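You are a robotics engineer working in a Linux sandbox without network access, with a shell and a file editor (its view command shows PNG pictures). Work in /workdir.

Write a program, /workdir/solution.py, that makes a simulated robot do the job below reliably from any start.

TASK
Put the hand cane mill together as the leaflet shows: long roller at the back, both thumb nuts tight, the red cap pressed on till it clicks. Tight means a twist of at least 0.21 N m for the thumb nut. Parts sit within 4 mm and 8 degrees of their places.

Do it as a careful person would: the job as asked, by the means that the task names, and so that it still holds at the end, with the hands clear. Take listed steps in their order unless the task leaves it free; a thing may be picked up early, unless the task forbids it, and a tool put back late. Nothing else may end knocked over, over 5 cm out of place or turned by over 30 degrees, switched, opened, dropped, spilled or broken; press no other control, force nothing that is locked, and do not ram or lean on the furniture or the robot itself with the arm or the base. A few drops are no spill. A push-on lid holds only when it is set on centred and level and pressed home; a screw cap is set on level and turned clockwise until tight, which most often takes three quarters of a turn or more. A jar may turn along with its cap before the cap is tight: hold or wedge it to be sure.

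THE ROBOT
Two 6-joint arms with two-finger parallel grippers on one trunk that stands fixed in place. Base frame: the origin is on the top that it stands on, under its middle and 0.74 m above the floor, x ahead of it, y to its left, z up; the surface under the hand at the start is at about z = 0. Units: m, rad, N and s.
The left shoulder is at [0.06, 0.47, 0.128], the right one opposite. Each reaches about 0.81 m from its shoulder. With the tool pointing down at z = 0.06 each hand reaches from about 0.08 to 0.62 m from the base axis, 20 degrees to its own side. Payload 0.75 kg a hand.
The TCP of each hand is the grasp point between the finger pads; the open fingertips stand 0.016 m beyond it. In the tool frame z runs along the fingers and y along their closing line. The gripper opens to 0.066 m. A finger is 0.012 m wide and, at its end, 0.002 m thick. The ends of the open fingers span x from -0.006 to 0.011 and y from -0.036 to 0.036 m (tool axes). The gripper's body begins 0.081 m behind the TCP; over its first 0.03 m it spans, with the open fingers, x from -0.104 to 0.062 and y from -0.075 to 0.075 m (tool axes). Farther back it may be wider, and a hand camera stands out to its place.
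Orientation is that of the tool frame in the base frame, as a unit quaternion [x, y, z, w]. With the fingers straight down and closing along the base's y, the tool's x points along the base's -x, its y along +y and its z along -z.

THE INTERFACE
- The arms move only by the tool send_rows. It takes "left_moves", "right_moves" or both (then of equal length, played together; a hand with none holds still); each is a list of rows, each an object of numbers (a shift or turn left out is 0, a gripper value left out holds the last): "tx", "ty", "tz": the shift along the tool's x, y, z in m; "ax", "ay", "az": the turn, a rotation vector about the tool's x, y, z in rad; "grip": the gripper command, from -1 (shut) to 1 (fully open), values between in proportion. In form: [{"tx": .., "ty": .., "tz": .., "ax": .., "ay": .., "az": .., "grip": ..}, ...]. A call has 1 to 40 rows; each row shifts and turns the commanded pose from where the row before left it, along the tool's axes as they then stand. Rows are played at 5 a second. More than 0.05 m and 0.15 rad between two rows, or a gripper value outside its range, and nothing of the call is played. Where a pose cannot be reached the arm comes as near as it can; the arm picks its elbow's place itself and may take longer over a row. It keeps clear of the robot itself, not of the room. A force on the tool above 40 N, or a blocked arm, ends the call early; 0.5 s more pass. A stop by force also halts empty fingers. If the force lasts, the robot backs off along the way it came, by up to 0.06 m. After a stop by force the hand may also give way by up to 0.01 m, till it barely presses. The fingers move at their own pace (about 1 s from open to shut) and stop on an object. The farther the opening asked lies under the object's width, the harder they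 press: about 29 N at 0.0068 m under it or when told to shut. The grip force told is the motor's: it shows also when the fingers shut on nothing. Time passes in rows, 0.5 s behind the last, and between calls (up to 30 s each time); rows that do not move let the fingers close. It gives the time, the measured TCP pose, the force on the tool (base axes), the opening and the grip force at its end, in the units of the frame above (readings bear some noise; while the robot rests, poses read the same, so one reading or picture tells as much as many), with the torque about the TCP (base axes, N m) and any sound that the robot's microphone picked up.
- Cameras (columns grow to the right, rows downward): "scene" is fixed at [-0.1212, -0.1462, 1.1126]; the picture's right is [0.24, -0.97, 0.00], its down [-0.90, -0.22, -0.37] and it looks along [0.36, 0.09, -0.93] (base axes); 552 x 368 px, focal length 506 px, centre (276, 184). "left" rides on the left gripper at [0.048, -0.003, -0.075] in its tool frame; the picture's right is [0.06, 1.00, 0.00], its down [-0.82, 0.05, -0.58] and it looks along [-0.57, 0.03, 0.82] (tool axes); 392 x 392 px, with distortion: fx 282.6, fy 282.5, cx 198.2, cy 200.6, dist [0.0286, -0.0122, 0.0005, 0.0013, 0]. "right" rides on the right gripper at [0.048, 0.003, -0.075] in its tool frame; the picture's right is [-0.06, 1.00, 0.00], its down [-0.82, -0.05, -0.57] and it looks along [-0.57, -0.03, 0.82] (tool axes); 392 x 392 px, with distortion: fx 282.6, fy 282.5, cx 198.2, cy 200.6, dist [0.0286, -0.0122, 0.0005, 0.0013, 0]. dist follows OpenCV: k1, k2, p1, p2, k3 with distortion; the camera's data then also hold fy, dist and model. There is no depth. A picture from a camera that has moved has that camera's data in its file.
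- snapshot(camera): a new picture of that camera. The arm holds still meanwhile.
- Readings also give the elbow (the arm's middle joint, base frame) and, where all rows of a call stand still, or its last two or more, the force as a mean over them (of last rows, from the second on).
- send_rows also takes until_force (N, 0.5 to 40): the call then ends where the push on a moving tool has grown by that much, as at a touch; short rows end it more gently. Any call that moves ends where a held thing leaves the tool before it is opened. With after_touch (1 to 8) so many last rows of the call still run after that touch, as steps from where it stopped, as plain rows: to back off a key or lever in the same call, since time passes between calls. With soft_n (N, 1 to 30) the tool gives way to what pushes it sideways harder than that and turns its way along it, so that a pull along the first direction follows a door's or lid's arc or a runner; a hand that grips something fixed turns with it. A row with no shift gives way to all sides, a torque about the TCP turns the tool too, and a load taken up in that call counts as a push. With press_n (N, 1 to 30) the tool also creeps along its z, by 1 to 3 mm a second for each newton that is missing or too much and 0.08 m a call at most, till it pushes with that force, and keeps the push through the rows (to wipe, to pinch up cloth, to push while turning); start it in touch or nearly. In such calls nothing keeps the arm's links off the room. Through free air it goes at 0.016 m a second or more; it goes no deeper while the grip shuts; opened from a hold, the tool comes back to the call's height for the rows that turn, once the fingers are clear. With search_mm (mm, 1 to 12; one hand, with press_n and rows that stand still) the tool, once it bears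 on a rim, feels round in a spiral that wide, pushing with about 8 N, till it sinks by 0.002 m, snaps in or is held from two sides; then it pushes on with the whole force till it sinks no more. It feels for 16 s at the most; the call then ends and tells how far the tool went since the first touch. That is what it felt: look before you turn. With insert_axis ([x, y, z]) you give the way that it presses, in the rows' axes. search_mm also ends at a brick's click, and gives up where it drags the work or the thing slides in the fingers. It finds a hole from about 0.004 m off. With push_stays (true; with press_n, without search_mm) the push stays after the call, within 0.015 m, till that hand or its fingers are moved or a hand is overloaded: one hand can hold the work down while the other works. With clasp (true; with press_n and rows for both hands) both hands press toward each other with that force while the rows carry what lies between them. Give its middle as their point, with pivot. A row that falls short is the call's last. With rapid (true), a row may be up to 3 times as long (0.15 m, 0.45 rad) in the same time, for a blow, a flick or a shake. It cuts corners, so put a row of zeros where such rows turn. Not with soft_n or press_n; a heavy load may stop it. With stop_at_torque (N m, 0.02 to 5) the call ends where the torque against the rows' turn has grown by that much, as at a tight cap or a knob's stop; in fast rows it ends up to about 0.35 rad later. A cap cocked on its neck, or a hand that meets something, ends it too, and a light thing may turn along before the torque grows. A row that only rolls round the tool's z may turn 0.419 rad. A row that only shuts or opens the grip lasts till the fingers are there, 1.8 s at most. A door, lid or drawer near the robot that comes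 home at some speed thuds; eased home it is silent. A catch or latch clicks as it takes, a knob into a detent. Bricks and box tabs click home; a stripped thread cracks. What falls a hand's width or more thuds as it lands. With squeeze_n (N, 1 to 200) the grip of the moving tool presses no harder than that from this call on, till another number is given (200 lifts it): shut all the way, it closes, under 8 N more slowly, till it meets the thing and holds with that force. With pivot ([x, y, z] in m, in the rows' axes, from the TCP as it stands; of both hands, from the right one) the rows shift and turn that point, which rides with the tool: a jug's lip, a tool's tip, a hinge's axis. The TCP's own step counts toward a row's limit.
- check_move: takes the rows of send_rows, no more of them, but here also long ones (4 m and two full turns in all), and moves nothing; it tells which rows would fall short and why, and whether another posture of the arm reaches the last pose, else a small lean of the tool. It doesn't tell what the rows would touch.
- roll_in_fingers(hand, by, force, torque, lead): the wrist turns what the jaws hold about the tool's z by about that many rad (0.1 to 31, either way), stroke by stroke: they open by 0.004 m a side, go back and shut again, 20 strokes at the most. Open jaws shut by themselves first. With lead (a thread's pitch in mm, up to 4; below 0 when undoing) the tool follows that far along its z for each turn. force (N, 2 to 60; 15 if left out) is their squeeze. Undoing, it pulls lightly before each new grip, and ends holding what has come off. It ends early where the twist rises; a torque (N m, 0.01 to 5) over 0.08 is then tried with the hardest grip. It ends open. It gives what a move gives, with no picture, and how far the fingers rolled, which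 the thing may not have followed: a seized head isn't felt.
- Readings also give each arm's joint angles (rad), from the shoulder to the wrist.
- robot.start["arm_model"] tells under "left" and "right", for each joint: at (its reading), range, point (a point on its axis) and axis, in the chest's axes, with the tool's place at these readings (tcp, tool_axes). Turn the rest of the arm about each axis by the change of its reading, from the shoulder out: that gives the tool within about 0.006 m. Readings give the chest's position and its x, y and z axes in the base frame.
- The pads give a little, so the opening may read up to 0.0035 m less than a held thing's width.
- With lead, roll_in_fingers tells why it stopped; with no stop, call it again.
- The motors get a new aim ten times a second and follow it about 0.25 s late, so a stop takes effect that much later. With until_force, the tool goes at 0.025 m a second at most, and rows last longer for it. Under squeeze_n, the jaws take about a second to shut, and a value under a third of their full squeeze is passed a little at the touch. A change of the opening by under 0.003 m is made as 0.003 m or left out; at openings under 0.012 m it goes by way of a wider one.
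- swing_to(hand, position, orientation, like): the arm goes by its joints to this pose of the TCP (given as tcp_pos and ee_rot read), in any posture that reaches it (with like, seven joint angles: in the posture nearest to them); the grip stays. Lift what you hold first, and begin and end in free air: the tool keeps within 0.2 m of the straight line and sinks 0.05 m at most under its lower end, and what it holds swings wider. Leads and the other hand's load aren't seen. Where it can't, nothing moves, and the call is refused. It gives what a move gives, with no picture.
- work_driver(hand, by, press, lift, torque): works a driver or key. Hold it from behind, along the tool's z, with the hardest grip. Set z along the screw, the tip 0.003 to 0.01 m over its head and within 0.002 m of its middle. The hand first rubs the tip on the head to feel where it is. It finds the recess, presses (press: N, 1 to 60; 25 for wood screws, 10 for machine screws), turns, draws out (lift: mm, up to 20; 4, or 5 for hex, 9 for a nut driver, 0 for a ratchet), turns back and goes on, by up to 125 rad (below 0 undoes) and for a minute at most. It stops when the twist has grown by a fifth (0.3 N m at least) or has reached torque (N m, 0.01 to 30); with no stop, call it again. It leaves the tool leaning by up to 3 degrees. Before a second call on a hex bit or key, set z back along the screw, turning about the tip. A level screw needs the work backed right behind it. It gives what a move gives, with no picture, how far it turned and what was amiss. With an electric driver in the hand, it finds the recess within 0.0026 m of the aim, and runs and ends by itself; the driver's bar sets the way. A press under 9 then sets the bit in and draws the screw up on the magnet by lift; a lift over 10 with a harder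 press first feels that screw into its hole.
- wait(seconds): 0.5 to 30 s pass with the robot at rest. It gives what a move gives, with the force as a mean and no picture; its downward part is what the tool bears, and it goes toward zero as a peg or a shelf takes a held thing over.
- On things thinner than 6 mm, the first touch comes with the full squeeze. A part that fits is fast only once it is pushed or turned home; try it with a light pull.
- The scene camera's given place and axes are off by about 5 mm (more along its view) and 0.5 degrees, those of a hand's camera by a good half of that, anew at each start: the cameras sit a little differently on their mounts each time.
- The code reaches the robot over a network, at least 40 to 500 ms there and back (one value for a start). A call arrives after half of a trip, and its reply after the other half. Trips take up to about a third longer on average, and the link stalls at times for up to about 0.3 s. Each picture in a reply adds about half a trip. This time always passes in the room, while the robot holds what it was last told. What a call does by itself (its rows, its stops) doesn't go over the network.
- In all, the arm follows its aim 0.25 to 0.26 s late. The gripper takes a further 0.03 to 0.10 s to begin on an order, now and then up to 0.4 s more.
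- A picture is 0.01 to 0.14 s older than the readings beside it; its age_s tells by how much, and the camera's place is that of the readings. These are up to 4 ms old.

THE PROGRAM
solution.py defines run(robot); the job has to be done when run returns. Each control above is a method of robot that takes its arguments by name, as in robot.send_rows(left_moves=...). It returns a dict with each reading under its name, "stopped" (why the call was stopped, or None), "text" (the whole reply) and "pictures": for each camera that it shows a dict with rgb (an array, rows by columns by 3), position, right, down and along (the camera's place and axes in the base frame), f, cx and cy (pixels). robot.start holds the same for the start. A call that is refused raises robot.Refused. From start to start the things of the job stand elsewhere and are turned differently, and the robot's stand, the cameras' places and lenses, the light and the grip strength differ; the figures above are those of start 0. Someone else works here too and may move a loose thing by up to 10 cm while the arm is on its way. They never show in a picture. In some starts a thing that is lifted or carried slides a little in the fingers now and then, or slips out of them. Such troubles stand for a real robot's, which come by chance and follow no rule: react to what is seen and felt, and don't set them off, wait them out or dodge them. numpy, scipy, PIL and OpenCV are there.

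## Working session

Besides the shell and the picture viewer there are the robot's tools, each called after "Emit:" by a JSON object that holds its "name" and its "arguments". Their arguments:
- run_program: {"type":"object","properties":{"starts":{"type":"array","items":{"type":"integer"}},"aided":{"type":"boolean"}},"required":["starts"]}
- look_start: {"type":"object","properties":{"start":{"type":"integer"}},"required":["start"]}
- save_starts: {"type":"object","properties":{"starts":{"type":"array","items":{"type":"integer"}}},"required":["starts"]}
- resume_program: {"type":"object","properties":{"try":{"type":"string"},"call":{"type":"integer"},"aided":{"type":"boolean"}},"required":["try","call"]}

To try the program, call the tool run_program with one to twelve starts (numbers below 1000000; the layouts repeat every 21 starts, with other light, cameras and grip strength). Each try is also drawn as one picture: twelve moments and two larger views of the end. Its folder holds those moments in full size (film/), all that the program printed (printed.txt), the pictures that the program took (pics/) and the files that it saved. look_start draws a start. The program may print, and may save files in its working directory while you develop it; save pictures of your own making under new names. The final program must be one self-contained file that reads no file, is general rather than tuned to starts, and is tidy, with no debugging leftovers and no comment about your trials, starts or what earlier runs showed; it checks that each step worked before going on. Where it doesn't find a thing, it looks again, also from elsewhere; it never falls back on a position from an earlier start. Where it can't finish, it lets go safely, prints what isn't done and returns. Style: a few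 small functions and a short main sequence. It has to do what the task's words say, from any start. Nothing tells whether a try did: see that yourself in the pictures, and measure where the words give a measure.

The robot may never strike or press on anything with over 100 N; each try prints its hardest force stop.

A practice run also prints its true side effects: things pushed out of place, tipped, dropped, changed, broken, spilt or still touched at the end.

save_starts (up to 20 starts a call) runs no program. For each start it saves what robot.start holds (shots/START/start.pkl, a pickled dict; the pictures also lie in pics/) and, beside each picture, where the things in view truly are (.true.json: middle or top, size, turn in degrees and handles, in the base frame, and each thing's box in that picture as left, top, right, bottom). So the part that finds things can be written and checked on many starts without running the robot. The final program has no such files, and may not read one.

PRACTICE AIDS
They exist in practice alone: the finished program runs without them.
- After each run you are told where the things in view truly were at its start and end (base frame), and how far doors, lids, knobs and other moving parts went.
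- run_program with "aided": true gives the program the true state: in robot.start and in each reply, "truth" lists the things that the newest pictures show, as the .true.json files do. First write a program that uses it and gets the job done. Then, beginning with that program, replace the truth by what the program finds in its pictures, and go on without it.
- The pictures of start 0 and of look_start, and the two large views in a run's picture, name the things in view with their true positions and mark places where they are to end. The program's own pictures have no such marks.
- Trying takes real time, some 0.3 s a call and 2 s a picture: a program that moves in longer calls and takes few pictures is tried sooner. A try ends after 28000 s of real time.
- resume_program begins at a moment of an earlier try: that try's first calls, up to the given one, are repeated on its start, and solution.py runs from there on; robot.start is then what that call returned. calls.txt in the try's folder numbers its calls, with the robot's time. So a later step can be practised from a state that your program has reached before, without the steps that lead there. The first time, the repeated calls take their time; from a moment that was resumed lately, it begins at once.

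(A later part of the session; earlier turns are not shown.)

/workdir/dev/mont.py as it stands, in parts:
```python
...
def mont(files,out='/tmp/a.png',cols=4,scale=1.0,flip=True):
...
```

```bash
cd /workdir; cat src/i_plan.py src/f_bench.py
```

```text
# ---------------------------------------------------------------- choosing an arm and a grip

# seats: gives the poses at which a thing may end; rise: the height that it is lowered from.
Goal = namedtuple('Goal', 'seats rise coaxial', defaults=(45, False))
# grip: the tool's pose on the thing as it rests; grasp: the thing's pose in the tool once it is lifted.
Plan = namedtuple('Plan', 'cost arm thing grip grasp seat', defaults=(None,) * 5)
LEANS = np.radians([0, 12, 24, 36, 45, -12, -24, -36])
SIDE_LEANS = np.radians([24, 36, 41, 45, 50, 54, 70, 90, -24, -36, -41, -45, -50, -54, -70, -90])
DEEP = PAD - [0, 0, 3]


def tipped(thing, angle):
    """The pose of a thing that lies, when its top end has been raised till it leans by the angle."""
    pose = spin(np.arctan2(thing.pose[1, 2], thing.pose[0, 2]), thing.pose[:3, 3]) @ frame(turn=(0, angle, 0))
    return above(pose, thing.bottom - apply(pose, thing.shape.points)[:, 2].min())


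def hinged(thing, grasp, part):
    """The tool's pose on a roller that has swung part of the way up between the fingers, to end in the given grasp."""
    tool, point = tipped(thing, 0) @ inv(grasp), apply(inv(grasp), DEEP)
    return frame(apply(tipped(thing, (1 - part) * tilt_of(thing.pose)), point) - apply(tool, DEEP)) @ tool


def grasps(hold, leans, headings, point):
    """Poses of a thing in the tool, with a point between the fingers on its axis."""
    for lean, heading in itertools.product(leans, headings):
        height = hold.tips + (FINGER[0][4] - point[2]) * np.cos(lean) + 5 * np.sin(abs(lean))
        yield inv(frame((0, 0, height)) @ tool_axes(heading * DEG, lean) @ frame(-point))


def grips(thing, coaxial):
    """The ways to take a thing, each as the tool poses that it passes in doing so, and the grasp that results."""
    hold, flip = thing.hold, frame((0, 0, thing.shape.height), (0, np.pi, 0))
    if thing.swings:
        return [([hinged(thing, grasp, part) for part in (0, 1 / 3, 1)], grasp)
                for grasp in grasps(hold, LEANS, hold.headings[:2], PAD)]
    leans, point = (LEANS[:1], PAD * [0, 1, 1]) if coaxial else (SIDE_LEANS, DEEP) if thing.lying else (LEANS, PAD)
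    options = [grasp @ flip if thing.upturned else grasp for grasp in grasps(hold, leans, hold.headings, point)]
    poses = [thing.pose, thing.pose @ flip] if thing.name == 'spacer' else [thing.pose]
    return [([pose @ inv(grasp)], grasp) for pose in poses for grasp in options]


def effort(arm, poses, rise, width, obstacles, floor=0):
    """How awkward it is to work at the first of some tool poses, pass the others and rise; infinite if it can't be done."""
    work, poses = poses[0], [*poses, above(poses[-1], rise)]
    if work[2, 2] > -0.53 or apply(work, hand(width).points)[:, 2].min() < floor - 2:
        return np.inf
    if not all(arm.reaches(pose, 0.08) for pose in poses):
        return np.inf
    angles = [arm.solve(pose) for pose in poses]
    room = min(clearance(arm.bodies(joints, width)[:3], obstacles) for joints in angles)
    if room < 1.5:
        return np.inf
    failures = sum(norm((work - pose)[:2, 3]) < 25 and abs(work - pose)[:3, :3].max() < 0.3 for pose in arm.mishaps)
    return ((np.pi - tilt_of(work)) / (15 * DEG) + 10 * abs(work[2, 1]) + 8 * max(0, 1.0 - min(joints[2] for joints in angles))
            + 0.4 * abs(angles[0][5]) + 30 / (room + 3) + 0.4 * max(0, 15 - arm.base_room(angles[0])) + 2.5 * failures)


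def opening(thing, margin):
    return min(OPEN, thing.hold.width + margin)


def cheapest(plans):
    return min(plans, key=lambda plan: plan.cost, default=Plan(np.inf))


def takings(bench, thing, omit=None, coaxial=False):
    """The ways to take a thing, with how awkward each is."""
    obstacles, floor = bench.standing(thing, omit) + FIXTURES, min(thing.bottom, 2)
    return [Plan(effort(arm, tools, 50, opening(thing, 14), obstacles, floor), arm, thing, inv(thing.pose) @ tools[0], grasp)
            for tools, grasp in grips(thing, coaxial) for arm in bench.arms]


def plan_move(bench, thing, goal):
    """The least awkward way to take a thing to its goal."""
    best, known, obstacles, seats = Plan(np.inf, thing=thing), {}, bench.standing(thing) + FIXTURES, list(goal.seats(thing))
    for plan in sorted(takings(bench, thing, coaxial=goal.coaxial), key=lambda plan: plan.cost):
        for seat in seats if plan.cost < best.cost else ():
            pose = seat @ inv(plan.grasp)
            key = plan.arm, *np.round(pose[:3] * [20, 20, 20, .3]).ravel()
            if key not in known:
                known[key] = effort(plan.arm, [pose], goal.rise, opening(thing, 8), obstacles)
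            best = cheapest([best, plan._replace(cost=plan.cost + 1.5 * known[key], seat=seat)])
    return best


def upright(thing, place):
    """Poses at which a thing stands at a place, at any turn."""
    return turns(place @ spin(yaw_of(inv(place) @ (tipped(thing, 0) if thing.lying else thing.pose))), 15)


def roomy(bench, thing, seats):
    """Those of some seats on the table at which a thing keeps clear of all others."""
    obstacles = bench.standing(thing) + FIXTURES
    return [seat for seat in seats if clearance([(thing.shape, above(seat, 10))], obstacles) > 12]


def on_table(bench, spots):
    return Goal(lambda thing: roomy(bench, thing, [seat for spot in spots for seat in upright(thing, frame(spot))]))


def on_its_side(bench, spot, direction):
    attitudes = turns(spin(direction) @ frame(turn=(0, np.pi / 2, 0)), 15)
    return Goal(lambda thing: roomy(bench, thing, [resting(thing.shape, attitude, spot) for attitude in attitudes]))


def free_spots(bench, thing):
    """Free places on the table, well apart, those that both arms reach best first."""
    spots, chosen = np.mgrid[60:480:20, -400:401:20, :1].reshape(3, -1).T, []
    room = (np.min([distances(bench.standing(thing) + FIXTURES, spots + [0, 0, z], 100) for z in (5, 20)], 0)
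            - min(30, norm(thing.shape.points[:, :2], axis=1).max()))
    reach = np.max([norm(spots[:, :2] - arm.shoulder[:2], axis=1) for arm in bench.arms], 0)
    order = np.argsort(np.maximum(reach, 500) - 1.5 * np.minimum(room, 60))
    for spot in spots[order[room[order] > 20]]:
        if all(norm(spot - other) > 50 for other in chosen) and on_table(bench, [spot]).seats(thing):
            chosen.append(spot)
    return chosen


def stopover(bench, thing, stops, goal, limit):
    """That one of the stops, if any, by way of which a thing gets to its goal less awkwardly than the limit."""
    home, best = thing.pose, None
    for stop in stops:
        there = plan_move(bench, thing, stop)
        if there.cost < limit:
            thing.pose = there.seat
            cost = max(there.cost, plan_move(bench, thing, goal).cost)
            thing.pose = home
            if cost < limit:
                best, limit = stop, cost
        if limit < 14:
            break
    return best


# ---------------------------------------------------------------- the bench: what stands where, and moving over it

FIXTURES = [(Shape(rod((60, 0), (60, 75)), rod((35, 75), (35, 600))), frame()),
            *[(Shape(rod((105, 0), (105, 12)), rod((70, 12), (70, 150))), frame((60, y, 0))) for y in (-470, 470)]]


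class Thing:
    def __init__(self, name, pose, lost=False):
        self.name, self.pose, self.lost = name, pose, lost
        self.known = self.fitted = False

    @property
    def shape(self):
        return SHAPES[self.name]

    @property
    def middle(self):
        return apply(self.pose, self.shape.core)

    @property
    def top(self):
        return apply(self.pose, self.shape.points)[:, 2].max()

    @property
    def bottom(self):
        return apply(self.pose, self.shape.points)[:, 2].min()

    @property
    def lying(self):
        return 1 < tilt_of(self.pose) < 2.3

    @property
    def swings(self):
        """Whether the thing is heavy enough to swing upright when it is lifted by its top end."""
        return self.lying and self.name in ROLLERS

    @property
    def upturned(self):
        return tilt_of(self.pose) >= 2.3 and self.name in UPTURNED_HOLDS

    @property
    def hold(self):
        return (UPTURNED_HOLDS if self.upturned else HOLDS)[self.name]

    def give_up(self):
        """Notes that the thing must be looked for again, and ends what is being done."""
        self.lost = True
        raise Trouble('the %s is not where it should be' % self.name)


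class Bench:
    def __init__(self, robot):
        self.robot = robot
        self.arms = [Arm(robot, 'left'), Arm(robot, 'right')]
        self.things = []

    @property
    def foot(self):
        for thing in self.things:
            if thing.name == 'foot':
                return thing
        raise Trouble('the foot does not show')

    def other(self, arm):
        return self.arms[arm is self.arms[0]]

    def nearest(self, point):
        return min(self.arms, key=lambda arm: norm(arm.shoulder - point))

    def loose(self, name=None):
        """The parts, or those of one name, that are not yet on the mill."""
        return [thing for thing in self.things if thing.name in HOLDS and not thing.fitted and name in (None, thing.name)]

    def missing(self, name):
        return KINDS[name].count - sum(thing.name == name for thing in self.things)

    def standing(self, *omit):
        """All things that no hand holds, as (shape, pose)."""
        omit += tuple(arm.held for arm in self.arms)
        return [(thing.shape, thing.pose) for thing in self.things if thing not in omit]

    def obstacles(self, arm, *omit):
        other = self.other(arm)
        return self.standing(*omit) + FIXTURES + other.bodies(other.joints)

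    def room(self, arm, path, obstacles):
        """The least clearance on the way from where the arm is through a list of joint angles."""
        least = 30
        for a, b in zip([arm.joints, *path], path):
            for angles in np.linspace(a, b, int(abs(b - a) @ [30, 30, 20, 10, 10, 5]) + 2)[1:]:
                least = min(least, clearance(arm.bodies(angles), obstacles), arm.base_room(angles) + 22)
        return least

    def routes(self, arm, goal):
        """Ways to a pose: straight there, over the tallest of the loose things, or in a bow round the robot's trunk."""
        start, end, lowest = arm.pose, arm.solve(goal), 0
        if norm((goal - start)[:2, 3]) < 100:
            yield [end]
        else:
            lowest = start[2, 3] - arm.lowest + 15 + max((thing.top for thing in self.loose() if thing is not arm.held), default=0)
        heights, ahead = sorted({max(z, lowest) for z in (130, 190, 250, 320, 400)}), frame((130, 0, 0))
        for tucked, z in itertools.product((None, 300), heights):
            yield [raised(arm, start, z), raised(arm, start, z, tucked), raised(arm, goal, z, tucked), raised(arm, goal, z), end]
        for z, low in itertools.product(heights, (190, 130, 0)):
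            yield [raised(arm, start, low), raised(arm, ahead @ start, z), raised(arm, ahead @ goal, z), raised(arm, goal, low), end]

    def travel(self, arm, goal):
        """Takes the tool to a pose in free air, over whatever is in the way."""
        if not arm.reaches(goal):
            raise Trouble('a pose is out of reach')
        obstacles = self.obstacles(arm)
        needed = min(20, *(clearance(arm.bodies(angles), obstacles) - 2 for angles in (arm.joints, arm.solve(goal))))
        for route in self.routes(arm, goal):
            if self.room(arm, route, obstacles) >= needed:
                return arm.follow(route, 25 if arm.held else 35)
        raise Trouble('no free way for the %s arm' % arm.side)

    def lift(self, arm, z):
        """Raises a hand till it and its load are above a height."""
        if arm.lowest < z - 5:
            arm.follow([raised(arm, arm.pose, arm.pose[2, 3] + rise) for rise in np.linspace(0, z - arm.lowest, 6)[1:]], 15, False)

    def park(self, arm):
        side = np.sign(arm.shoulder[1])
        rest = frame((270, 540 * side, 310)) @ tool_axes(0.3 * side, 0)
        if norm(gap(arm.pose, rest)[:3]) > 30:
            self.travel(arm, rest)

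    def mill(self, *omit):
        """The foot and what has been put on it, as one shape."""
        return merged([(thing.shape, inv(self.foot.pose) @ thing.pose) for thing in self.things
                       if (thing.fitted or thing is self.foot) and thing not in omit])

    def move_mill(self, pose):
        shift = pose @ inv(self.foot.pose)
        for thing in self.things:
            if thing.fitted or thing is self.foot:
                thing.pose = shift @ thing.pose


def raised(arm, pose, z, radius=None):
    """Joint angles that hold the tool at height z or more over a pose, drawn in to a radius or as its reach asks."""
    pose, outward = above(pose, max(0, z - pose[2, 3])), (pose[:3, 3] - arm.shoulder) * [1, 1, 0]
    for pull in np.arange(max(0, norm(outward) - (radius or np.inf)), 400, 15):
        if arm.reaches(frame(-pull * unit(outward)) @ pose):
            return arm.solve(frame(-pull * unit(outward)) @ pose)
    return arm.solve(frame(arm.shoulder + [0, 0, z - 128] + 300 * unit(outward)) @ tool_axes(bearing(arm, pose[:3, 3]), 0.3))


def bearing(arm, point):
    return np.arctan2(point[1] - arm.shoulder[1], point[0] - arm.shoulder[0])


def viewpoint(arm, target, distance, heading, slant):
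    """The tool pose from which the hand's camera sees the target in the middle, looking slant off the vertical."""
    pose = tool_axes(heading, slant - 35 * DEG)
    camera = pose @ arm.mount
    return frame(target - distance * camera[:3, 2] - camera[:3, 3]) @ pose


def viewpoints(bench, arm, target, distances):
    """Free poses for looking at a point, the handiest first."""
    for aside, distance, slant in itertools.product((0, -.6, .6, -1.3, 1.3), distances, (.45, .2, .75, .95)):
        goal = viewpoint(arm, np.array(target), distance, bearing(arm, target) + aside, slant)
        if arm.reaches(goal, 0.03) and clearance(arm.bodies(arm.solve(goal)), bench.obstacles(arm)) > 25:
            yield goal


def varied(arm, goals, count):
    """Those of the goals whose joint angles are as unlike each other as can be."""
    goals = list(goals)
    angles, chosen = np.reshape([arm.solve(goal) for goal in goals], (-1, 6)) * [2, 1, 1, 1, 1, .3], [0][:len(goals)]
    while len(chosen) < min(count, len(goals)):
        chosen.append(norm(angles[:, None] - angles[chosen], axis=2).min(1).argmax())
    return [goals[i] for i in sorted(chosen, key=lambda i: angles[i, 5])]


def tour(bench, arm, goals):
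    """Pictures from those of the poses that the arm can get to."""
    bench.park(bench.other(arm))
    views = []
    for goal in goals:
        with suppress(Trouble):
            bench.travel(arm, goal)
            views.append(arm.look())
    return views
```

```bash
cd /workdir; sed -n '335,470p' runs/043_start70/calls.txt | cut -c1-170; cat dev/mont.py; ls runs/043_start70/pics | awk -F_ '{print $1}' | sort -u | tr '\n' ' '
```

```text
335 722.4 s send_rows
336 724.1 s send_rows
337 725.7 s send_rows
338 727.4 s send_rows
339 727.5 s snapshot
340 729.0 s send_rows
341 730.2 s send_rows
342 731.5 s send_rows
343 732.8 s send_rows
344 734.0 s send_rows
345 735.3 s send_rows
346 736.6 s send_rows
347 738.2 s send_rows
348 739.5 s send_rows
349 740.8 s send_rows
350 742.1 s send_rows
351 743.3 s send_rows
352 744.6 s send_rows
353 744.8 s snapshot
354 746.0 s send_rows
355 749.4 s send_rows
356 749.6 s snapshot
357 751.0 s send_rows
358 756.2 s send_rows
359 756.3 s snapshot
360 757.5 s send_rows
361 759.4 s send_rows
362 759.5 s snapshot
363 763.7 s send_rows
364 763.9 s snapshot
365 765.7 s send_rows
366 766.7 s send_rows
367 767.6 s send_rows
368 776.3 s send_rows
369 783.2 s send_rows
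370 784.5 s send_rows
371 787.6 s send_rows
372 787.8 s snapshot
373 789.1 s send_rows
374 792.5 s send_rows
375 792.7 s snapshot
376 802.4 s send_rows
377 802.6 s snapshot
378 804.7 s send_rows
379 806.0 s send_rows
380 807.2 s send_rows
381 808.5 s send_rows
382 809.8 s send_rows
383 811.1 s send_rows
384 812.3 s send_rows
385 813.6 s send_rows
386 815.0 s send_rows
387 818.4 s send_rows
388 818.6 s snapshot
389 820.1 s send_rows
390 823.0 s send_rows
391 823.2 s snapshot
392 824.4 s send_rows
393 826.6 s send_rows
394 826.8 s snapshot
395 830.0 s send_rows
396 830.2 s snapshot
397 832.1 s send_rows
398 833.2 s send_rows
399 836.3 s send_rows
400 836.5 s snapshot
401 837.5 s send_rows
402 840.9 s send_rows
403 841.1 s snapshot
404 845.7 s send_rows
405 845.9 s snapshot
406 847.7 s send_rows
407 849.0 s send_rows
408 850.2 s send_rows
409 851.5 s send_rows
410 852.8 s send_rows
411 854.0 s send_rows
412 855.3 s send_rows
413 856.6 s send_rows
414 857.8 s send_rows
415 859.2 s send_rows
416 862.7 s send_rows
417 863.0 s snapshot
418 864.6 s send_rows
419 866.2 s send_rows
420 866.4 s snapshot
421 867.6 s send_rows
422 869.9 s send_rows
423 870.0 s snapshot
424 873.2 s send_rows
425 873.4 s snapshot
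426 875.4 s send_rows
427 876.4 s send_rows
428 879.7 s send_rows
429 879.9 s snapshot
430 880.8 s send_rows
431 884.3 s send_rows
432 884.5 s snapshot
433 888.3 s send_rows
434 888.5 s snapshot
435 891.0 s send_rows
436 892.3 s send_rows
437 893.5 s send_rows
438 894.8 s send_rows
439 896.1 s send_rows
440 897.3 s send_rows
441 898.6 s send_rows
442 899.9 s send_rows
443 901.2 s send_rows
444 904.3 s send_rows
445 904.7 s snapshot
446 906.2 s send_rows
447 908.3 s send_rows
448 908.5 s snapshot
449 909.7 s send_rows
450 912.0 s send_rows
451 912.1 s snapshot
452 915.3 s send_rows
453 915.5 s snapshot
454 916.7 s send_rows
455 919.7 s send_rows
456 919.9 s snapshot
457 920.9 s send_rows
458 924.4 s send_rows
459 924.5 s snapshot
460 928.3 s send_rows
461 928.5 s snapshot
462 930.4 s send_rows
463 931.7 s send_rows
464 933.0 s send_rows
465 934.3 s send_rows
466 935.5 s send_rows
467 936.9 s send_rows
468 940.4 s send_rows
469 940.5 s snapshot
470 942.1 s send_rows
import cv2, numpy as np, sys, glob
def mont(files,out='/tmp/a.png',cols=4,scale=1.0,flip=True):
    ims=[]
    for f in files:
        im=cv2.imread(f) if isinstance(f,str) else f
        if flip and im.shape[0]==im.shape[1]: im=im[::-1,::-1].copy()
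        im=cv2.resize(im,None,fx=scale,fy=scale,interpolation=cv2.INTER_CUBIC)
        if isinstance(f,str): cv2.putText(im,f.split('/')[-1][:-4],(4,14),0,0.5,(0,255,255),1)
        ims.append(im)
    H=max(i.shape[0] for i in ims);W=max(i.shape[1] for i in ims)
    ims=[cv2.copyMakeBorder(i,0,H-i.shape[0],0,W-i.shape[1],0) for i in ims]
    while len(ims)%cols: ims.append(ims[0]*0)
    cv2.imwrite(out,np.vstack([np.hstack(ims[i:i+cols]) for i in range(0,len(ims),cols)]))
if __name__=='__main__':
    mont(sys.argv[3:],cols=int(sys.argv[1]),scale=float(sys.argv[2]))
000 001 003 008 011 014 016 019 021 026 029 033 035 038 040 043 045 048 050 053 056 058 062 065 067 069 072 074 076 079 081 084 086 088 091 093 095 098 100 102 106 109 111 114 116 119 122 125 127 132 135 137 140 143 146 159 162 166 169 171 174 178 181 195 197 219 222 226 245 249 252 254 258 260 263 277 280 283 286 288 291 294 297 309 312 316 319 321 326 329 332 346 349 352 355 358 362 365 367 381 395 398 401 404 406 415 418 420 432 435 438 440 444 447 449 462 465 468 470 474 477 479 491 494 497 499 502 505 507 515 519 522 524 527 530 532 543 546 549 551 555 558 560 573 576 579 581 592 594 596 598 600 602 604 606 608 612 615 618 620 623 625 
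```

```bash
cd /workdir; cat src/e_arm.py; cat src/d_vision.py
```

```text
# ---------------------------------------------------------------- arms

LINKS = np.array([[0, 0, 0], [60, 0, 300], [0, 0, 300], [0, 0, 0], [0, 0, 0], [0, 0, 200]])
AXES = np.eye(3)[[2, 1, 1, 2, 1, 2]]
LOWEST = np.array([-2.9, -1.7, 0.42, -2.9, 0.3, -2.9])
HIGHEST = np.array([2.9, 1.15, 2.95, 2.9, 2.14, 2.9])
WRIST = np.array([0, 0, 0, 1, 1, 1])
OPEN = 66
PAD = np.array([3, 0, 13])


def swivel(turn):
    """A turn about the tool's x and y that leaves the fingertips where they are."""
    return frame(PAD, (*turn, 0)) @ frame(-PAD)


class Arm:
    """One arm. Its poses are true ones; the offsets of its joint readings and their friction are allowed for."""

    def __init__(self, robot, side):
        self.robot, self.side = robot, side
        self.shoulder = np.array([60, 470 if side == 'left' else -470, 128])
        self.zero, self.shift, self.way, self.clicks = np.zeros(6), np.zeros(3), np.ones(6), 0
        self.read(robot.start)
        self.aim, self.drift = self.pose, np.zeros(6)
        self.mount = inv(self.pose) @ camera_pose(robot.start['pictures'][side])
        self.held = self.grasp = self.first_grasp = self.bumped = None
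        self.mishaps = []

    def chain(self, angles):
        """The frames of the six joints, and of the tool."""
        poses = [frame(self.shoulder)]
        for angle, axis, link in zip(angles, AXES, LINKS):
            poses.append(poses[-1] @ frame(turn=axis * angle))
            poses[-1][:3, 3] += poses[-1][:3, :3] @ link
        return poses

    def forward(self, angles):
        return self.chain(angles)[-1]

    def solve(self, pose):
        """Joint angles for a tool pose, elbow up; None beyond the arm's length."""
        wrist = pose[:3, 3] - LINKS[5, 2] * pose[:3, 2] - self.shoulder
        upper, fore, kink = norm(LINKS[1]), LINKS[2, 2], np.arctan2(LINKS[1, 0], LINKS[1, 2])
        cosine = (wrist @ wrist - upper ** 2 - fore ** 2) / (2 * upper * fore)
        if abs(cosine) > 1:
            return None
        bend, waist = np.arccos(cosine), np.arctan2(wrist[1], wrist[0])
        lift = np.arctan2(norm(wrist[:2]), wrist[2]) - np.arctan2(fore * np.sin(bend), upper + fore * cosine) - kink
        rest = inv(spin(waist) @ frame(turn=(0, lift + bend + kink, 0))) @ pose
        return np.array([waist, lift, bend + kink, np.arctan2(rest[1, 2], rest[0, 2]), tilt_of(rest),
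                         np.arctan2(rest[2, 1], -rest[2, 0])])

    def base_room(self, angles):
        """How far the hand is from the zone round the arm's own base that the robot keeps it out of."""
        points = apply(self.forward(angles - self.zero), [(0, 39, -94), (0, -39, -94), (0, 31, -33), (0, -31, -33)])
        return (norm(np.maximum(points - [*self.shoulder[:2], 52], [-np.inf, -np.inf, 0]), axis=1) - [157, 157, 147, 147]).min()

    def reaches(self, pose, margin=0):
        angles = self.solve(pose)
        return (angles is not None and np.minimum(angles - self.zero - LOWEST, HIGHEST - angles + self.zero).min() > margin
                and self.base_room(angles) > 0)

    @property
    def joints(self):
        return self.angles + self.zero

    @property
    def pose(self):
        return self.forward(self.joints)

    @property
    def load(self):
        """The pose of the thing in the fingers."""
        return self.pose @ self.grasp

    @property
    def holding(self):
        return self.held is not None and self.width > self.held.hold.width - 6

    @property
    def lowest(self):
        return min(apply(pose, shape.points)[:, 2].min() for shape, pose in self.bodies(self.joints))

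    def camera(self, angles, errors):
        """Where the camera is at the given readings if joints, shoulder and camera are off by further errors."""
        return frame(errors[6:9]) @ self.forward(angles + self.zero + errors[:6]) @ swivel(errors[9:]) @ self.mount

    def correct(self, errors):
        self.zero, self.mount = self.zero + errors[:6], swivel(errors[9:]) @ self.mount
        self.shift, self.shoulder, self.aim = self.shift + errors[6:9], self.shoulder + errors[6:9], frame(errors[6:9]) @ self.aim

    def read(self, reply):
        pose = frame(np.array(reply[self.side + '_tcp_pos']) * 1000 + self.shift,
                     Rotation.from_quat(reply[self.side + '_ee_rot']).as_rotvec())
        self.angles = self.solve(pose)
        self.width = reply[self.side + '_grip_width'] * 1000
        self.force, self.twist = np.array(reply[self.side + '_contact_force']), reply[self.side + '_torque'][2]
        self.clicks += any(sound in str(reply.get('heard')) for sound in ('click', 'snap'))
        self.reply = reply

    def lag(self, angles, way):
        """How far each joint's aim must lead the joint to move it the given way, against weight and friction."""
        poses = self.chain(angles)
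        elbow, wrist, tool = (apply(inv(poses[1]), poses[k][:3, 3])[0] / 1000 for k in (2, 3, 6))
        load = 0.9 * elbow + wrist + 0.5 * tool
        sag = np.array([0, -23 * load, -16 * (wrist + 0.5 * tool - 1.5 * elbow), 0, -20 * (tool - wrist), 0])
        friction = np.array([2.3, 4 + 12 * abs(load), 7.3, 2.3, 3.8, 2])
        return (sag + way * friction) / 1000 + self.drift

    def send(self, aims, **options):
        """Plays rows through the given aims of the tool. False if the robot stopped short."""
        first = gap(self.aim, aims[0])
        count = int(max(norm(first[:3]) / 40, norm(first[3:5]) / 0.1)) + 1
        aims = [self.aim @ nudge(first * k / count) for k in range(1, count)] + aims
        for batch in (aims[k:k + 40] for k in range(0, len(aims), 40)):
            steps = np.round([gap(a, b) * [.001, .001, .001, 1, 1, 1] for a, b in zip([self.aim, *batch], batch)], 8)
            rows = [dict(zip(('tx', 'ty', 'tz', 'ax', 'ay', 'az'), step)) for step in steps.tolist()]
            self.read(self.robot.send_rows(**{self.side + '_moves': rows}, **options))
            self.aim = batch[-1]
            if self.reply['stopped'] or 'out of reach' in self.reply['text']:
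                self.rezero()
                return False
        return True

    def rezero(self):
        """Gives the robot a known aim that leaves the arm where it is."""
        self.aim, self.drift = self.forward(self.angles + self.lag(self.angles, 0) - self.drift), np.zeros(6)
        with suppress(self.robot.Refused):
            self.read(self.robot.swing_to(hand=self.side, position=((self.aim[:3, 3] - self.shift) / 1000).tolist(),
                                          orientation=Rotation.from_matrix(self.aim[:3, :3]).as_quat().tolist(),
                                          like=self.reply[self.side + '_joint angles']))

    def follow(self, path, pace=30, free=True):
        """Moves through joint angles at about pace mm a row. In free air it learns from where it ends."""
        here, lead, aims = self.joints, self.solve(self.aim) - self.angles, []
        moved = np.zeros(6, bool)
        for there in path:
            change = there - here
            rows = int(max(norm(gap(self.forward(here), self.forward(there))[:3]) / pace,
                           abs(change).sum() / (0.004 * pace))) + 1
            turning = (change * self.way > 4e-4) | (abs(change) > 15e-4)
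            moved |= turning
            self.way = np.where(turning, np.sign(change), self.way)
            for k in range(1, rows + 1):
                angles = np.where(moved, here + change * k / rows - self.zero, self.angles)
                aims.append(self.forward(angles + np.where(moved, self.lag(angles, self.way), lead)))
            here = there
        self.play(aims)
        log('FAR', free, (self.pose - self.forward(here))[:3, 3]) if norm((self.pose - self.forward(here))[:3, 3]) > 7 else 0
        if free and norm((self.pose - self.forward(here))[:3, 3]) > 11:
            self.rezero()
        elif free:
            self.drift += 0.4 * moved * (self.solve(self.aim) - self.angles - self.lag(self.angles, self.way))

    def creep(self, poses, pace):
        """Shifts the aim by as much as some near poses are from the tool, so that a push that it has is kept."""
        here, aim, aims = self.joints, self.solve(self.aim), []
        for pose in poses:
            there, rows = self.line(pose, pose)[0], int(norm((pose - self.forward(here))[:3, 3]) / pace) + 1
            way = np.where(abs(there - here) * WRIST > 3e-4, np.sign(there - here), self.way)
            aim = aim + 0.6 * (self.lag(here, way) - self.lag(here, self.way))
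            aims += [self.forward(aim + (there - here) * k / rows) for k in range(1, rows + 1)]
            aim, here, self.way = aim + there - here, there, way
        self.play(aims)

    def play(self, aims):
        if not self.send(aims + 2 * aims[-1:]):
            raise Trouble('the %s arm stopped short' % self.side)

    def line(self, goal, start=None):
        """Joint angles along the straight way to a pose."""
        start = self.pose if start is None else start
        step = gap(start, goal)
        count = int(max(norm(step[:3]) / 15, norm(step[3:]) / 0.1)) + 1
        path = [self.solve(start @ nudge(step * k / count)) for k in range(1, count + 1)]
        if any(angles is None for angles in path):
            raise Trouble('a pose is out of reach')
        return path

    def move(self, goal, pace=8, free=True):
        self.follow(self.line(goal), pace, free)

    def roll(self, by, step, **options):
        """Turns the wrist alone, clockwise as seen from behind it. False if the robot stopped short."""
        count = int(abs(by) / step) + 1
        return self.send([self.aim @ spin(by * k / count) for k in range(1, count + 1)], **options)

    def press(self, newtons):
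        """Pushes straight down for some seconds, and eases off."""
        self.read(self.robot.send_rows(**{self.side + '_moves': [{}] * 20}, press_n=newtons,
                                       insert_axis=(-self.pose[2, :3]).tolist()))
        log('  PRESS', newtons, self.force, self.pose[:3, 3])
        self.rezero()

    def grip(self, width, newtons=200):
        row = {'grip': float(np.clip(2 * width / OPEN - 1, -1, 1))}
        for _ in range(2):
            self.read(self.robot.send_rows(**{self.side + '_moves': [row]}, squeeze_n=newtons))
            if not self.reply['stopped']:
                return
            self.rezero()

    def bodies(self, angles, width=None):
        """The arm's links and its load as (shape, pose)."""
        poses = self.chain(angles)
        parts = [(hand(round(width or self.width)), poses[6]), (UPPER_ARM, poses[2] @ frame(-LINKS[1])),
                 (FOREARM, poses[3] @ frame(-LINKS[2]))]
        return parts + [(self.held.shape, poses[6] @ self.grasp)] if self.held else parts

    def view(self, picture, pose):
        return View(picture, pose @ self.mount, [(Shape(*fingers(self.width)), pose)])

    def look(self):
        view = self.view(self.robot.snapshot(camera=self.side)['pictures'][self.side], self.pose)
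        view.arm, view.angles = self, self.angles
        return view


# ---------------------------------------------------------------- fitting shapes to pictures

FAINT = 0.06
Fit = namedtuple('Fit', 'pose quality count')


def camera_pose(picture):
    axes = np.array([picture['right'], picture['down'], picture['along']]).T
    return frame(np.array(picture['position']) * 1000, Rotation.from_matrix(axes).as_rotvec())


class View:
    """A picture, the pose of its camera, and the robot's parts, as (shape, pose), that may hide things in it."""

    def __init__(self, picture, camera, screens=()):
        self.image = picture['rgb'].astype(np.uint8)
        self.size = np.array(self.image.shape[1::-1])
        self.focal = np.array([picture['f'], picture.get('fy', picture['f'])])
        self.centre = np.array([picture['cx'], picture['cy']]) - 0.5
        self.dist = np.array(picture.get('dist', np.zeros(5)), float)
        self.camera, self.screens = camera, [(shape, inv(camera) @ pose) for shape, pose in screens]
        self.arm = self.angles = self.blur = self.field = None

    def pixels(self, points):
        local = apply(inv(self.camera), points)
        x, y = np.moveaxis(local[..., :2] / np.maximum(local[..., 2:], 1), -1, 0)
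        r2, (k1, k2, p1, p2, _) = np.minimum(x * x + y * y, 1.5), self.dist
        gain = 1 + k1 * r2 + k2 * r2 * r2
        return np.stack([x * gain + 2 * p1 * x * y + p2 * (r2 + 2 * x * x),
                         y * gain + 2 * p2 * x * y + p1 * (r2 + 2 * y * y)], -1) * self.focal + self.centre

    def rays(self, pixels):
        flat = cv2.undistortPoints(((np.reshape(pixels, (-1, 1, 2)) - self.centre) / self.focal), np.eye(3), self.dist)
        return unit(np.c_[flat[:, 0], np.ones(len(flat))] @ self.camera[:3, :3].T)

    def frames(self, points):
        pixels = self.pixels(points)
        return ((pixels > 2) & (pixels < self.size - 3)).all(1) & (apply(inv(self.camera), points)[:, 2] > 20)

    def sees(self, points, screens=()):
        eye, seen = self.camera[:3, 3], self.frames(points)
        for shape, pose in [*[(shape, self.camera @ pose) for shape, pose in self.screens], *screens]:
            back = inv(pose)
            seen[seen] = ~shape.hides(apply(back, eye), apply(back, points[seen] + 2 * unit(eye - points[seen])), 0.7)
        return seen

    def outline(self, shape, pose, spacing):
        """The shape's edge points, so many pixels apart: places, inward directions, inward pixel normals, cues."""
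        eye = self.camera[:3, 3]
        points, along, cues = shape.outline(apply(inv(pose), eye), spacing * norm(apply(pose, shape.middle) - eye) / self.focal[0])
        points, along = apply(pose, points), along @ pose[:3, :3].T
        normals = unit(self.pixels(points + 0.1 * along) - self.pixels(points))[:, ::-1] * [1, -1]
        return points, unit(np.cross(along, points - eye)), normals, cues

    def edges(self, shape, pose, screens=(), spacing=3):
        """The part of the outline that shows: places, inward directions, pixels, inward pixel normals, cues."""
        points, inward, normals, cues = self.outline(shape, pose, spacing)
        seen = self.sees(points, screens)
        return points[seen], inward[seen], self.pixels(points[seen]), normals[seen], cues[seen]

    def sample(self, pixels):
        pixels = pixels.astype(np.float32)
        return cv2.remap(self.image, pixels[..., 0], pixels[..., 1], cv2.INTER_LINEAR, borderMode=cv2.BORDER_REPLICATE) / np.float32(255)

    def softened(self, blur):
        return cv2.GaussianBlur(self.image / np.float32(255), (0, 0), blur)

    def contrast(self, pixels, normals, cues, span):
        """The colour step of the right kind at each offset along the normals."""
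        line = pixels[:, None] + np.arange(-span - 2, span + 3)[:, None] * normals[:, None]
        side = (normals[:, ::-1] * [1, -1])[:, None]
        colours = sum(self.sample(line + k * side) for k in (-1, 0, 1)) / 3
        steps = (colours[:, 2:] - colours[:, :-2]) / (colours.mean((1, 2)) + 0.1)[:, None, None]
        return np.where(cues[:, None] > 0, (steps * COLOUR_STEPS[cues][:, None]).sum(2).clip(0), norm(steps, axis=2))

    def clear_of(self, screens):
        """1 at the pixels that are well clear of the robot's parts and the screens, else 0."""
        pixels = np.mgrid[:self.size[1]:3, :self.size[0]:3][::-1].transpose(1, 2, 0) + 1.0
        far = self.camera[:3, 3] + 2000 * self.rays(pixels.clip(3, self.size - 4))
        return cv2.erode(cv2.resize(np.uint8(self.sees(far, screens)).reshape(pixels.shape[:2]), self.size), np.ones((7, 7)))

    @cached_property
    def free(self):
        return self.clear_of(())

    def without(self, screens):
        """The same view with no edges where the screens are."""
        twin = copy.copy(self)
        twin.free, twin.blur = self.clear_of(screens), None
        return twin

    def directions(self, blur):
        """For each pixel and cue, the direction of the edge there as x and y; without a cue, its angle is doubled."""
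        if blur != self.blur:
            soft = np.log(self.softened(0.8) + 0.06)
            steps = cv2.Sobel(soft, -1, 1, 0, scale=0.25) + 1j * cv2.Sobel(soft, -1, 0, 1, scale=0.25)
            signed = steps @ unit(COLOUR_STEPS[1:]).T
            energy = length(abs(steps))[..., None] ** 2
            layers = np.dstack([(steps ** 2).sum(2, keepdims=True) / (energy + FAINT ** 2),
                                signed * abs(signed) / (0.93 * abs(signed) ** 2 + 0.07 * energy + FAINT ** 2)])
            layers = cv2.GaussianBlur((layers * self.free[..., None]).astype(np.complex64).view(np.float32), (0, 0), blur)
            layers[[0, -1]] = layers[:, [0, -1]] = 0
            self.blur, self.field = blur, (127 * layers).astype(np.int8).reshape(*layers.shape[:2], -1, 2)
        return self.field

    def support(self, pixels, normals, cues, blur):
        """Up to 1 where the picture has edges of the given kinds and directions; about 0 on chance ones."""
        x, y = np.moveaxis(np.clip(pixels + 0.5, 0, self.size - 1).astype(int), -1, 0)
        wanted = (normals @ [1, 1j]) ** np.where(cues > 0, 1, 2) / 127
        found = self.directions(blur)[y, x, cues]
        return found[..., 0] * wanted.real + found[..., 1] * wanted.imag

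    @cached_property
    def tints(self):
        """For each of the tints, the pixels that have it, with small holes filled."""
        soft = np.log(self.softened(1.3) + 0.03)
        return {tint: cv2.morphologyEx(np.uint8(soft @ COLOUR_STEPS[tint] > least) * self.free, cv2.MORPH_CLOSE, np.ones((19, 19)))
                for tint, least in ((GREEN, 0.25), (BRASS, 0.45), (RED, 0.9))}

    def nearest_edges(self, pixels, normals, cues, span):
        """Offsets of the likeliest edges along the normals, and weights from 0 to 1."""
        contrast = self.contrast(pixels, normals, cues, span)
        a, b, c = contrast[:, :-2], contrast[:, 1:-1], contrast[:, 2:]
        offsets = np.arange(-span, span + 1) + np.clip(0.5 * (a - c) / np.minimum(a - 2 * b + c, -1e-6), -0.5, 0.5)
        strength = b * ((b >= a) & (b > c))
        best = np.arange(len(b)), (np.sqrt(strength) * np.exp(-0.8 * (offsets / span) ** 2)).argmax(1)
        return offsets[best], np.clip((strength[best] - 0.04) / 0.1, 0, 1)


def search(view, shape, pose, moves, count, screens=()):
    """The poses, among moves @ pose, at which the shape's outline meets the most edges."""
    points, _, _, normals, cues = view.edges(shape, pose, screens, 5)
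    if len(points) < 8:
        return [pose]
    moved = points @ moves[:, :3, :3].transpose(0, 2, 1) + moves[:, None, :3, 3]
    scores = view.support(view.pixels(moved), normals, cues, 1).mean(1)
    return moves[np.argsort(-scores)[:count]] @ pose


def slide(view, shape, pose, span, screens=()):
    """Shifts the pose across the picture to where its outline meets the most edges."""
    points, _, pixels, normals, cues = view.edges(shape, pose, screens, 4)
    if len(points) < 10:
        return pose
    reach = int(1.42 * span) + 1
    support = cv2.GaussianBlur(np.tanh(5 * view.contrast(pixels, normals, cues, reach)), (7, 1), 1)
    shifts = np.mgrid[-span:span + 1, -span:span + 1].reshape(2, -1).T
    columns = np.round(normals @ shifts.T).astype(int) + reach + 1
    score = np.take_along_axis(support, columns, 1).mean(0) - 0.03 * (norm(shifts, axis=1) / span) ** 2
    was, now = view.rays([pixels.mean(0), pixels.mean(0) + shifts[score.argmax()]])
    return frame((now - was) * norm(points.mean(0) - view.camera[:3, 3])) @ pose


def fit(views, shape, guess, sigma, about=None, start=None, spans=(5, 3, 2, 2), screens=()):
    """Fits a shape's edges to the views. The guess holds within sigma (three shifts and turns of frame about)."""
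    about = frame(guess[:3, 3]) if about is None else about
    grip, pose = inv(guess) @ about, guess if start is None else start
    prior = np.diag(1 / np.array(sigma, float) ** 2)
    for span in spans:
        here, rows = pose @ grip, []
        for view in views:
            points, inward, pixels, normals, cues = view.edges(shape, pose, screens)
            if len(points):
                offsets, weights = view.nearest_edges(pixels, normals, cues, span)
                gain = ((view.pixels(points + 0.1 * inward) - pixels) * normals).sum(1) / 0.1
                pull = gain[:, None] * inward @ here[:3, :3]
                rows.append(np.c_[pull, np.cross(apply(inv(here), points), pull), offsets, weights, 0.6 + 0.2 * abs(gain)])
        if sum(map(len, rows)) < 10:
            return Fit(pose, 0, 0)
        rows, step = np.vstack(rows), np.zeros(6)
        slopes, (offsets, weights, slack) = rows[:, :6], rows[:, 6:].T
        for scale in np.array([0.6, 0.35, 0.25, 0.25]) * span:
            trust = 0.25 * weights / (scale + (offsets - slopes @ step) ** 2 / scale) ** 2
            step = np.linalg.solve(slopes.T @ (trust[:, None] * slopes) + prior,
                                   slopes.T @ (trust * offsets) - prior @ gap(about, here))
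        pose = here @ nudge(step) @ inv(grip)
    return Fit(pose, np.mean(weights * (abs(offsets - slopes @ step) < slack)), len(rows))


def refit(view, shape, guess, span, sigma, screens):
    """Fits a shape to one view, in which it may be up to span pixels from the guess."""
    return fit([view], shape, guess, sigma, start=slide(view, shape, guess, span, screens), screens=screens)
```

```bash
cd /workdir/dev; export OMP_NUM_THREADS=1; python3 - <<'E'
import glob
from mont import mont
import os
fs=sorted(glob.glob('../runs/043_start70/pics/*_left.png'))
sel=[f for f in fs if 305<=int(os.path.basename(f)[:3])<=450]
print([os.path.basename(f) for f in sel])
mont(sel[:30],cols=6,scale=0.75)
E
```

```text
['309_left.png', '312_left.png', '316_left.png', '319_left.png', '321_left.png', '326_left.png', '329_left.png', '332_left.png', '346_left.png', '349_left.png', '352_left.png', '355_left.png', '358_left.png', '362_left.png', '365_left.png', '367_left.png', '381_left.png', '395_left.png', '398_left.png', '401_left.png', '404_left.png', '406_left.png', '415_left.png', '418_left.png', '420_left.png', '432_left.png', '435_left.png', '438_left.png', '440_left.png', '444_left.png', '447_left.png', '449_left.png']
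```

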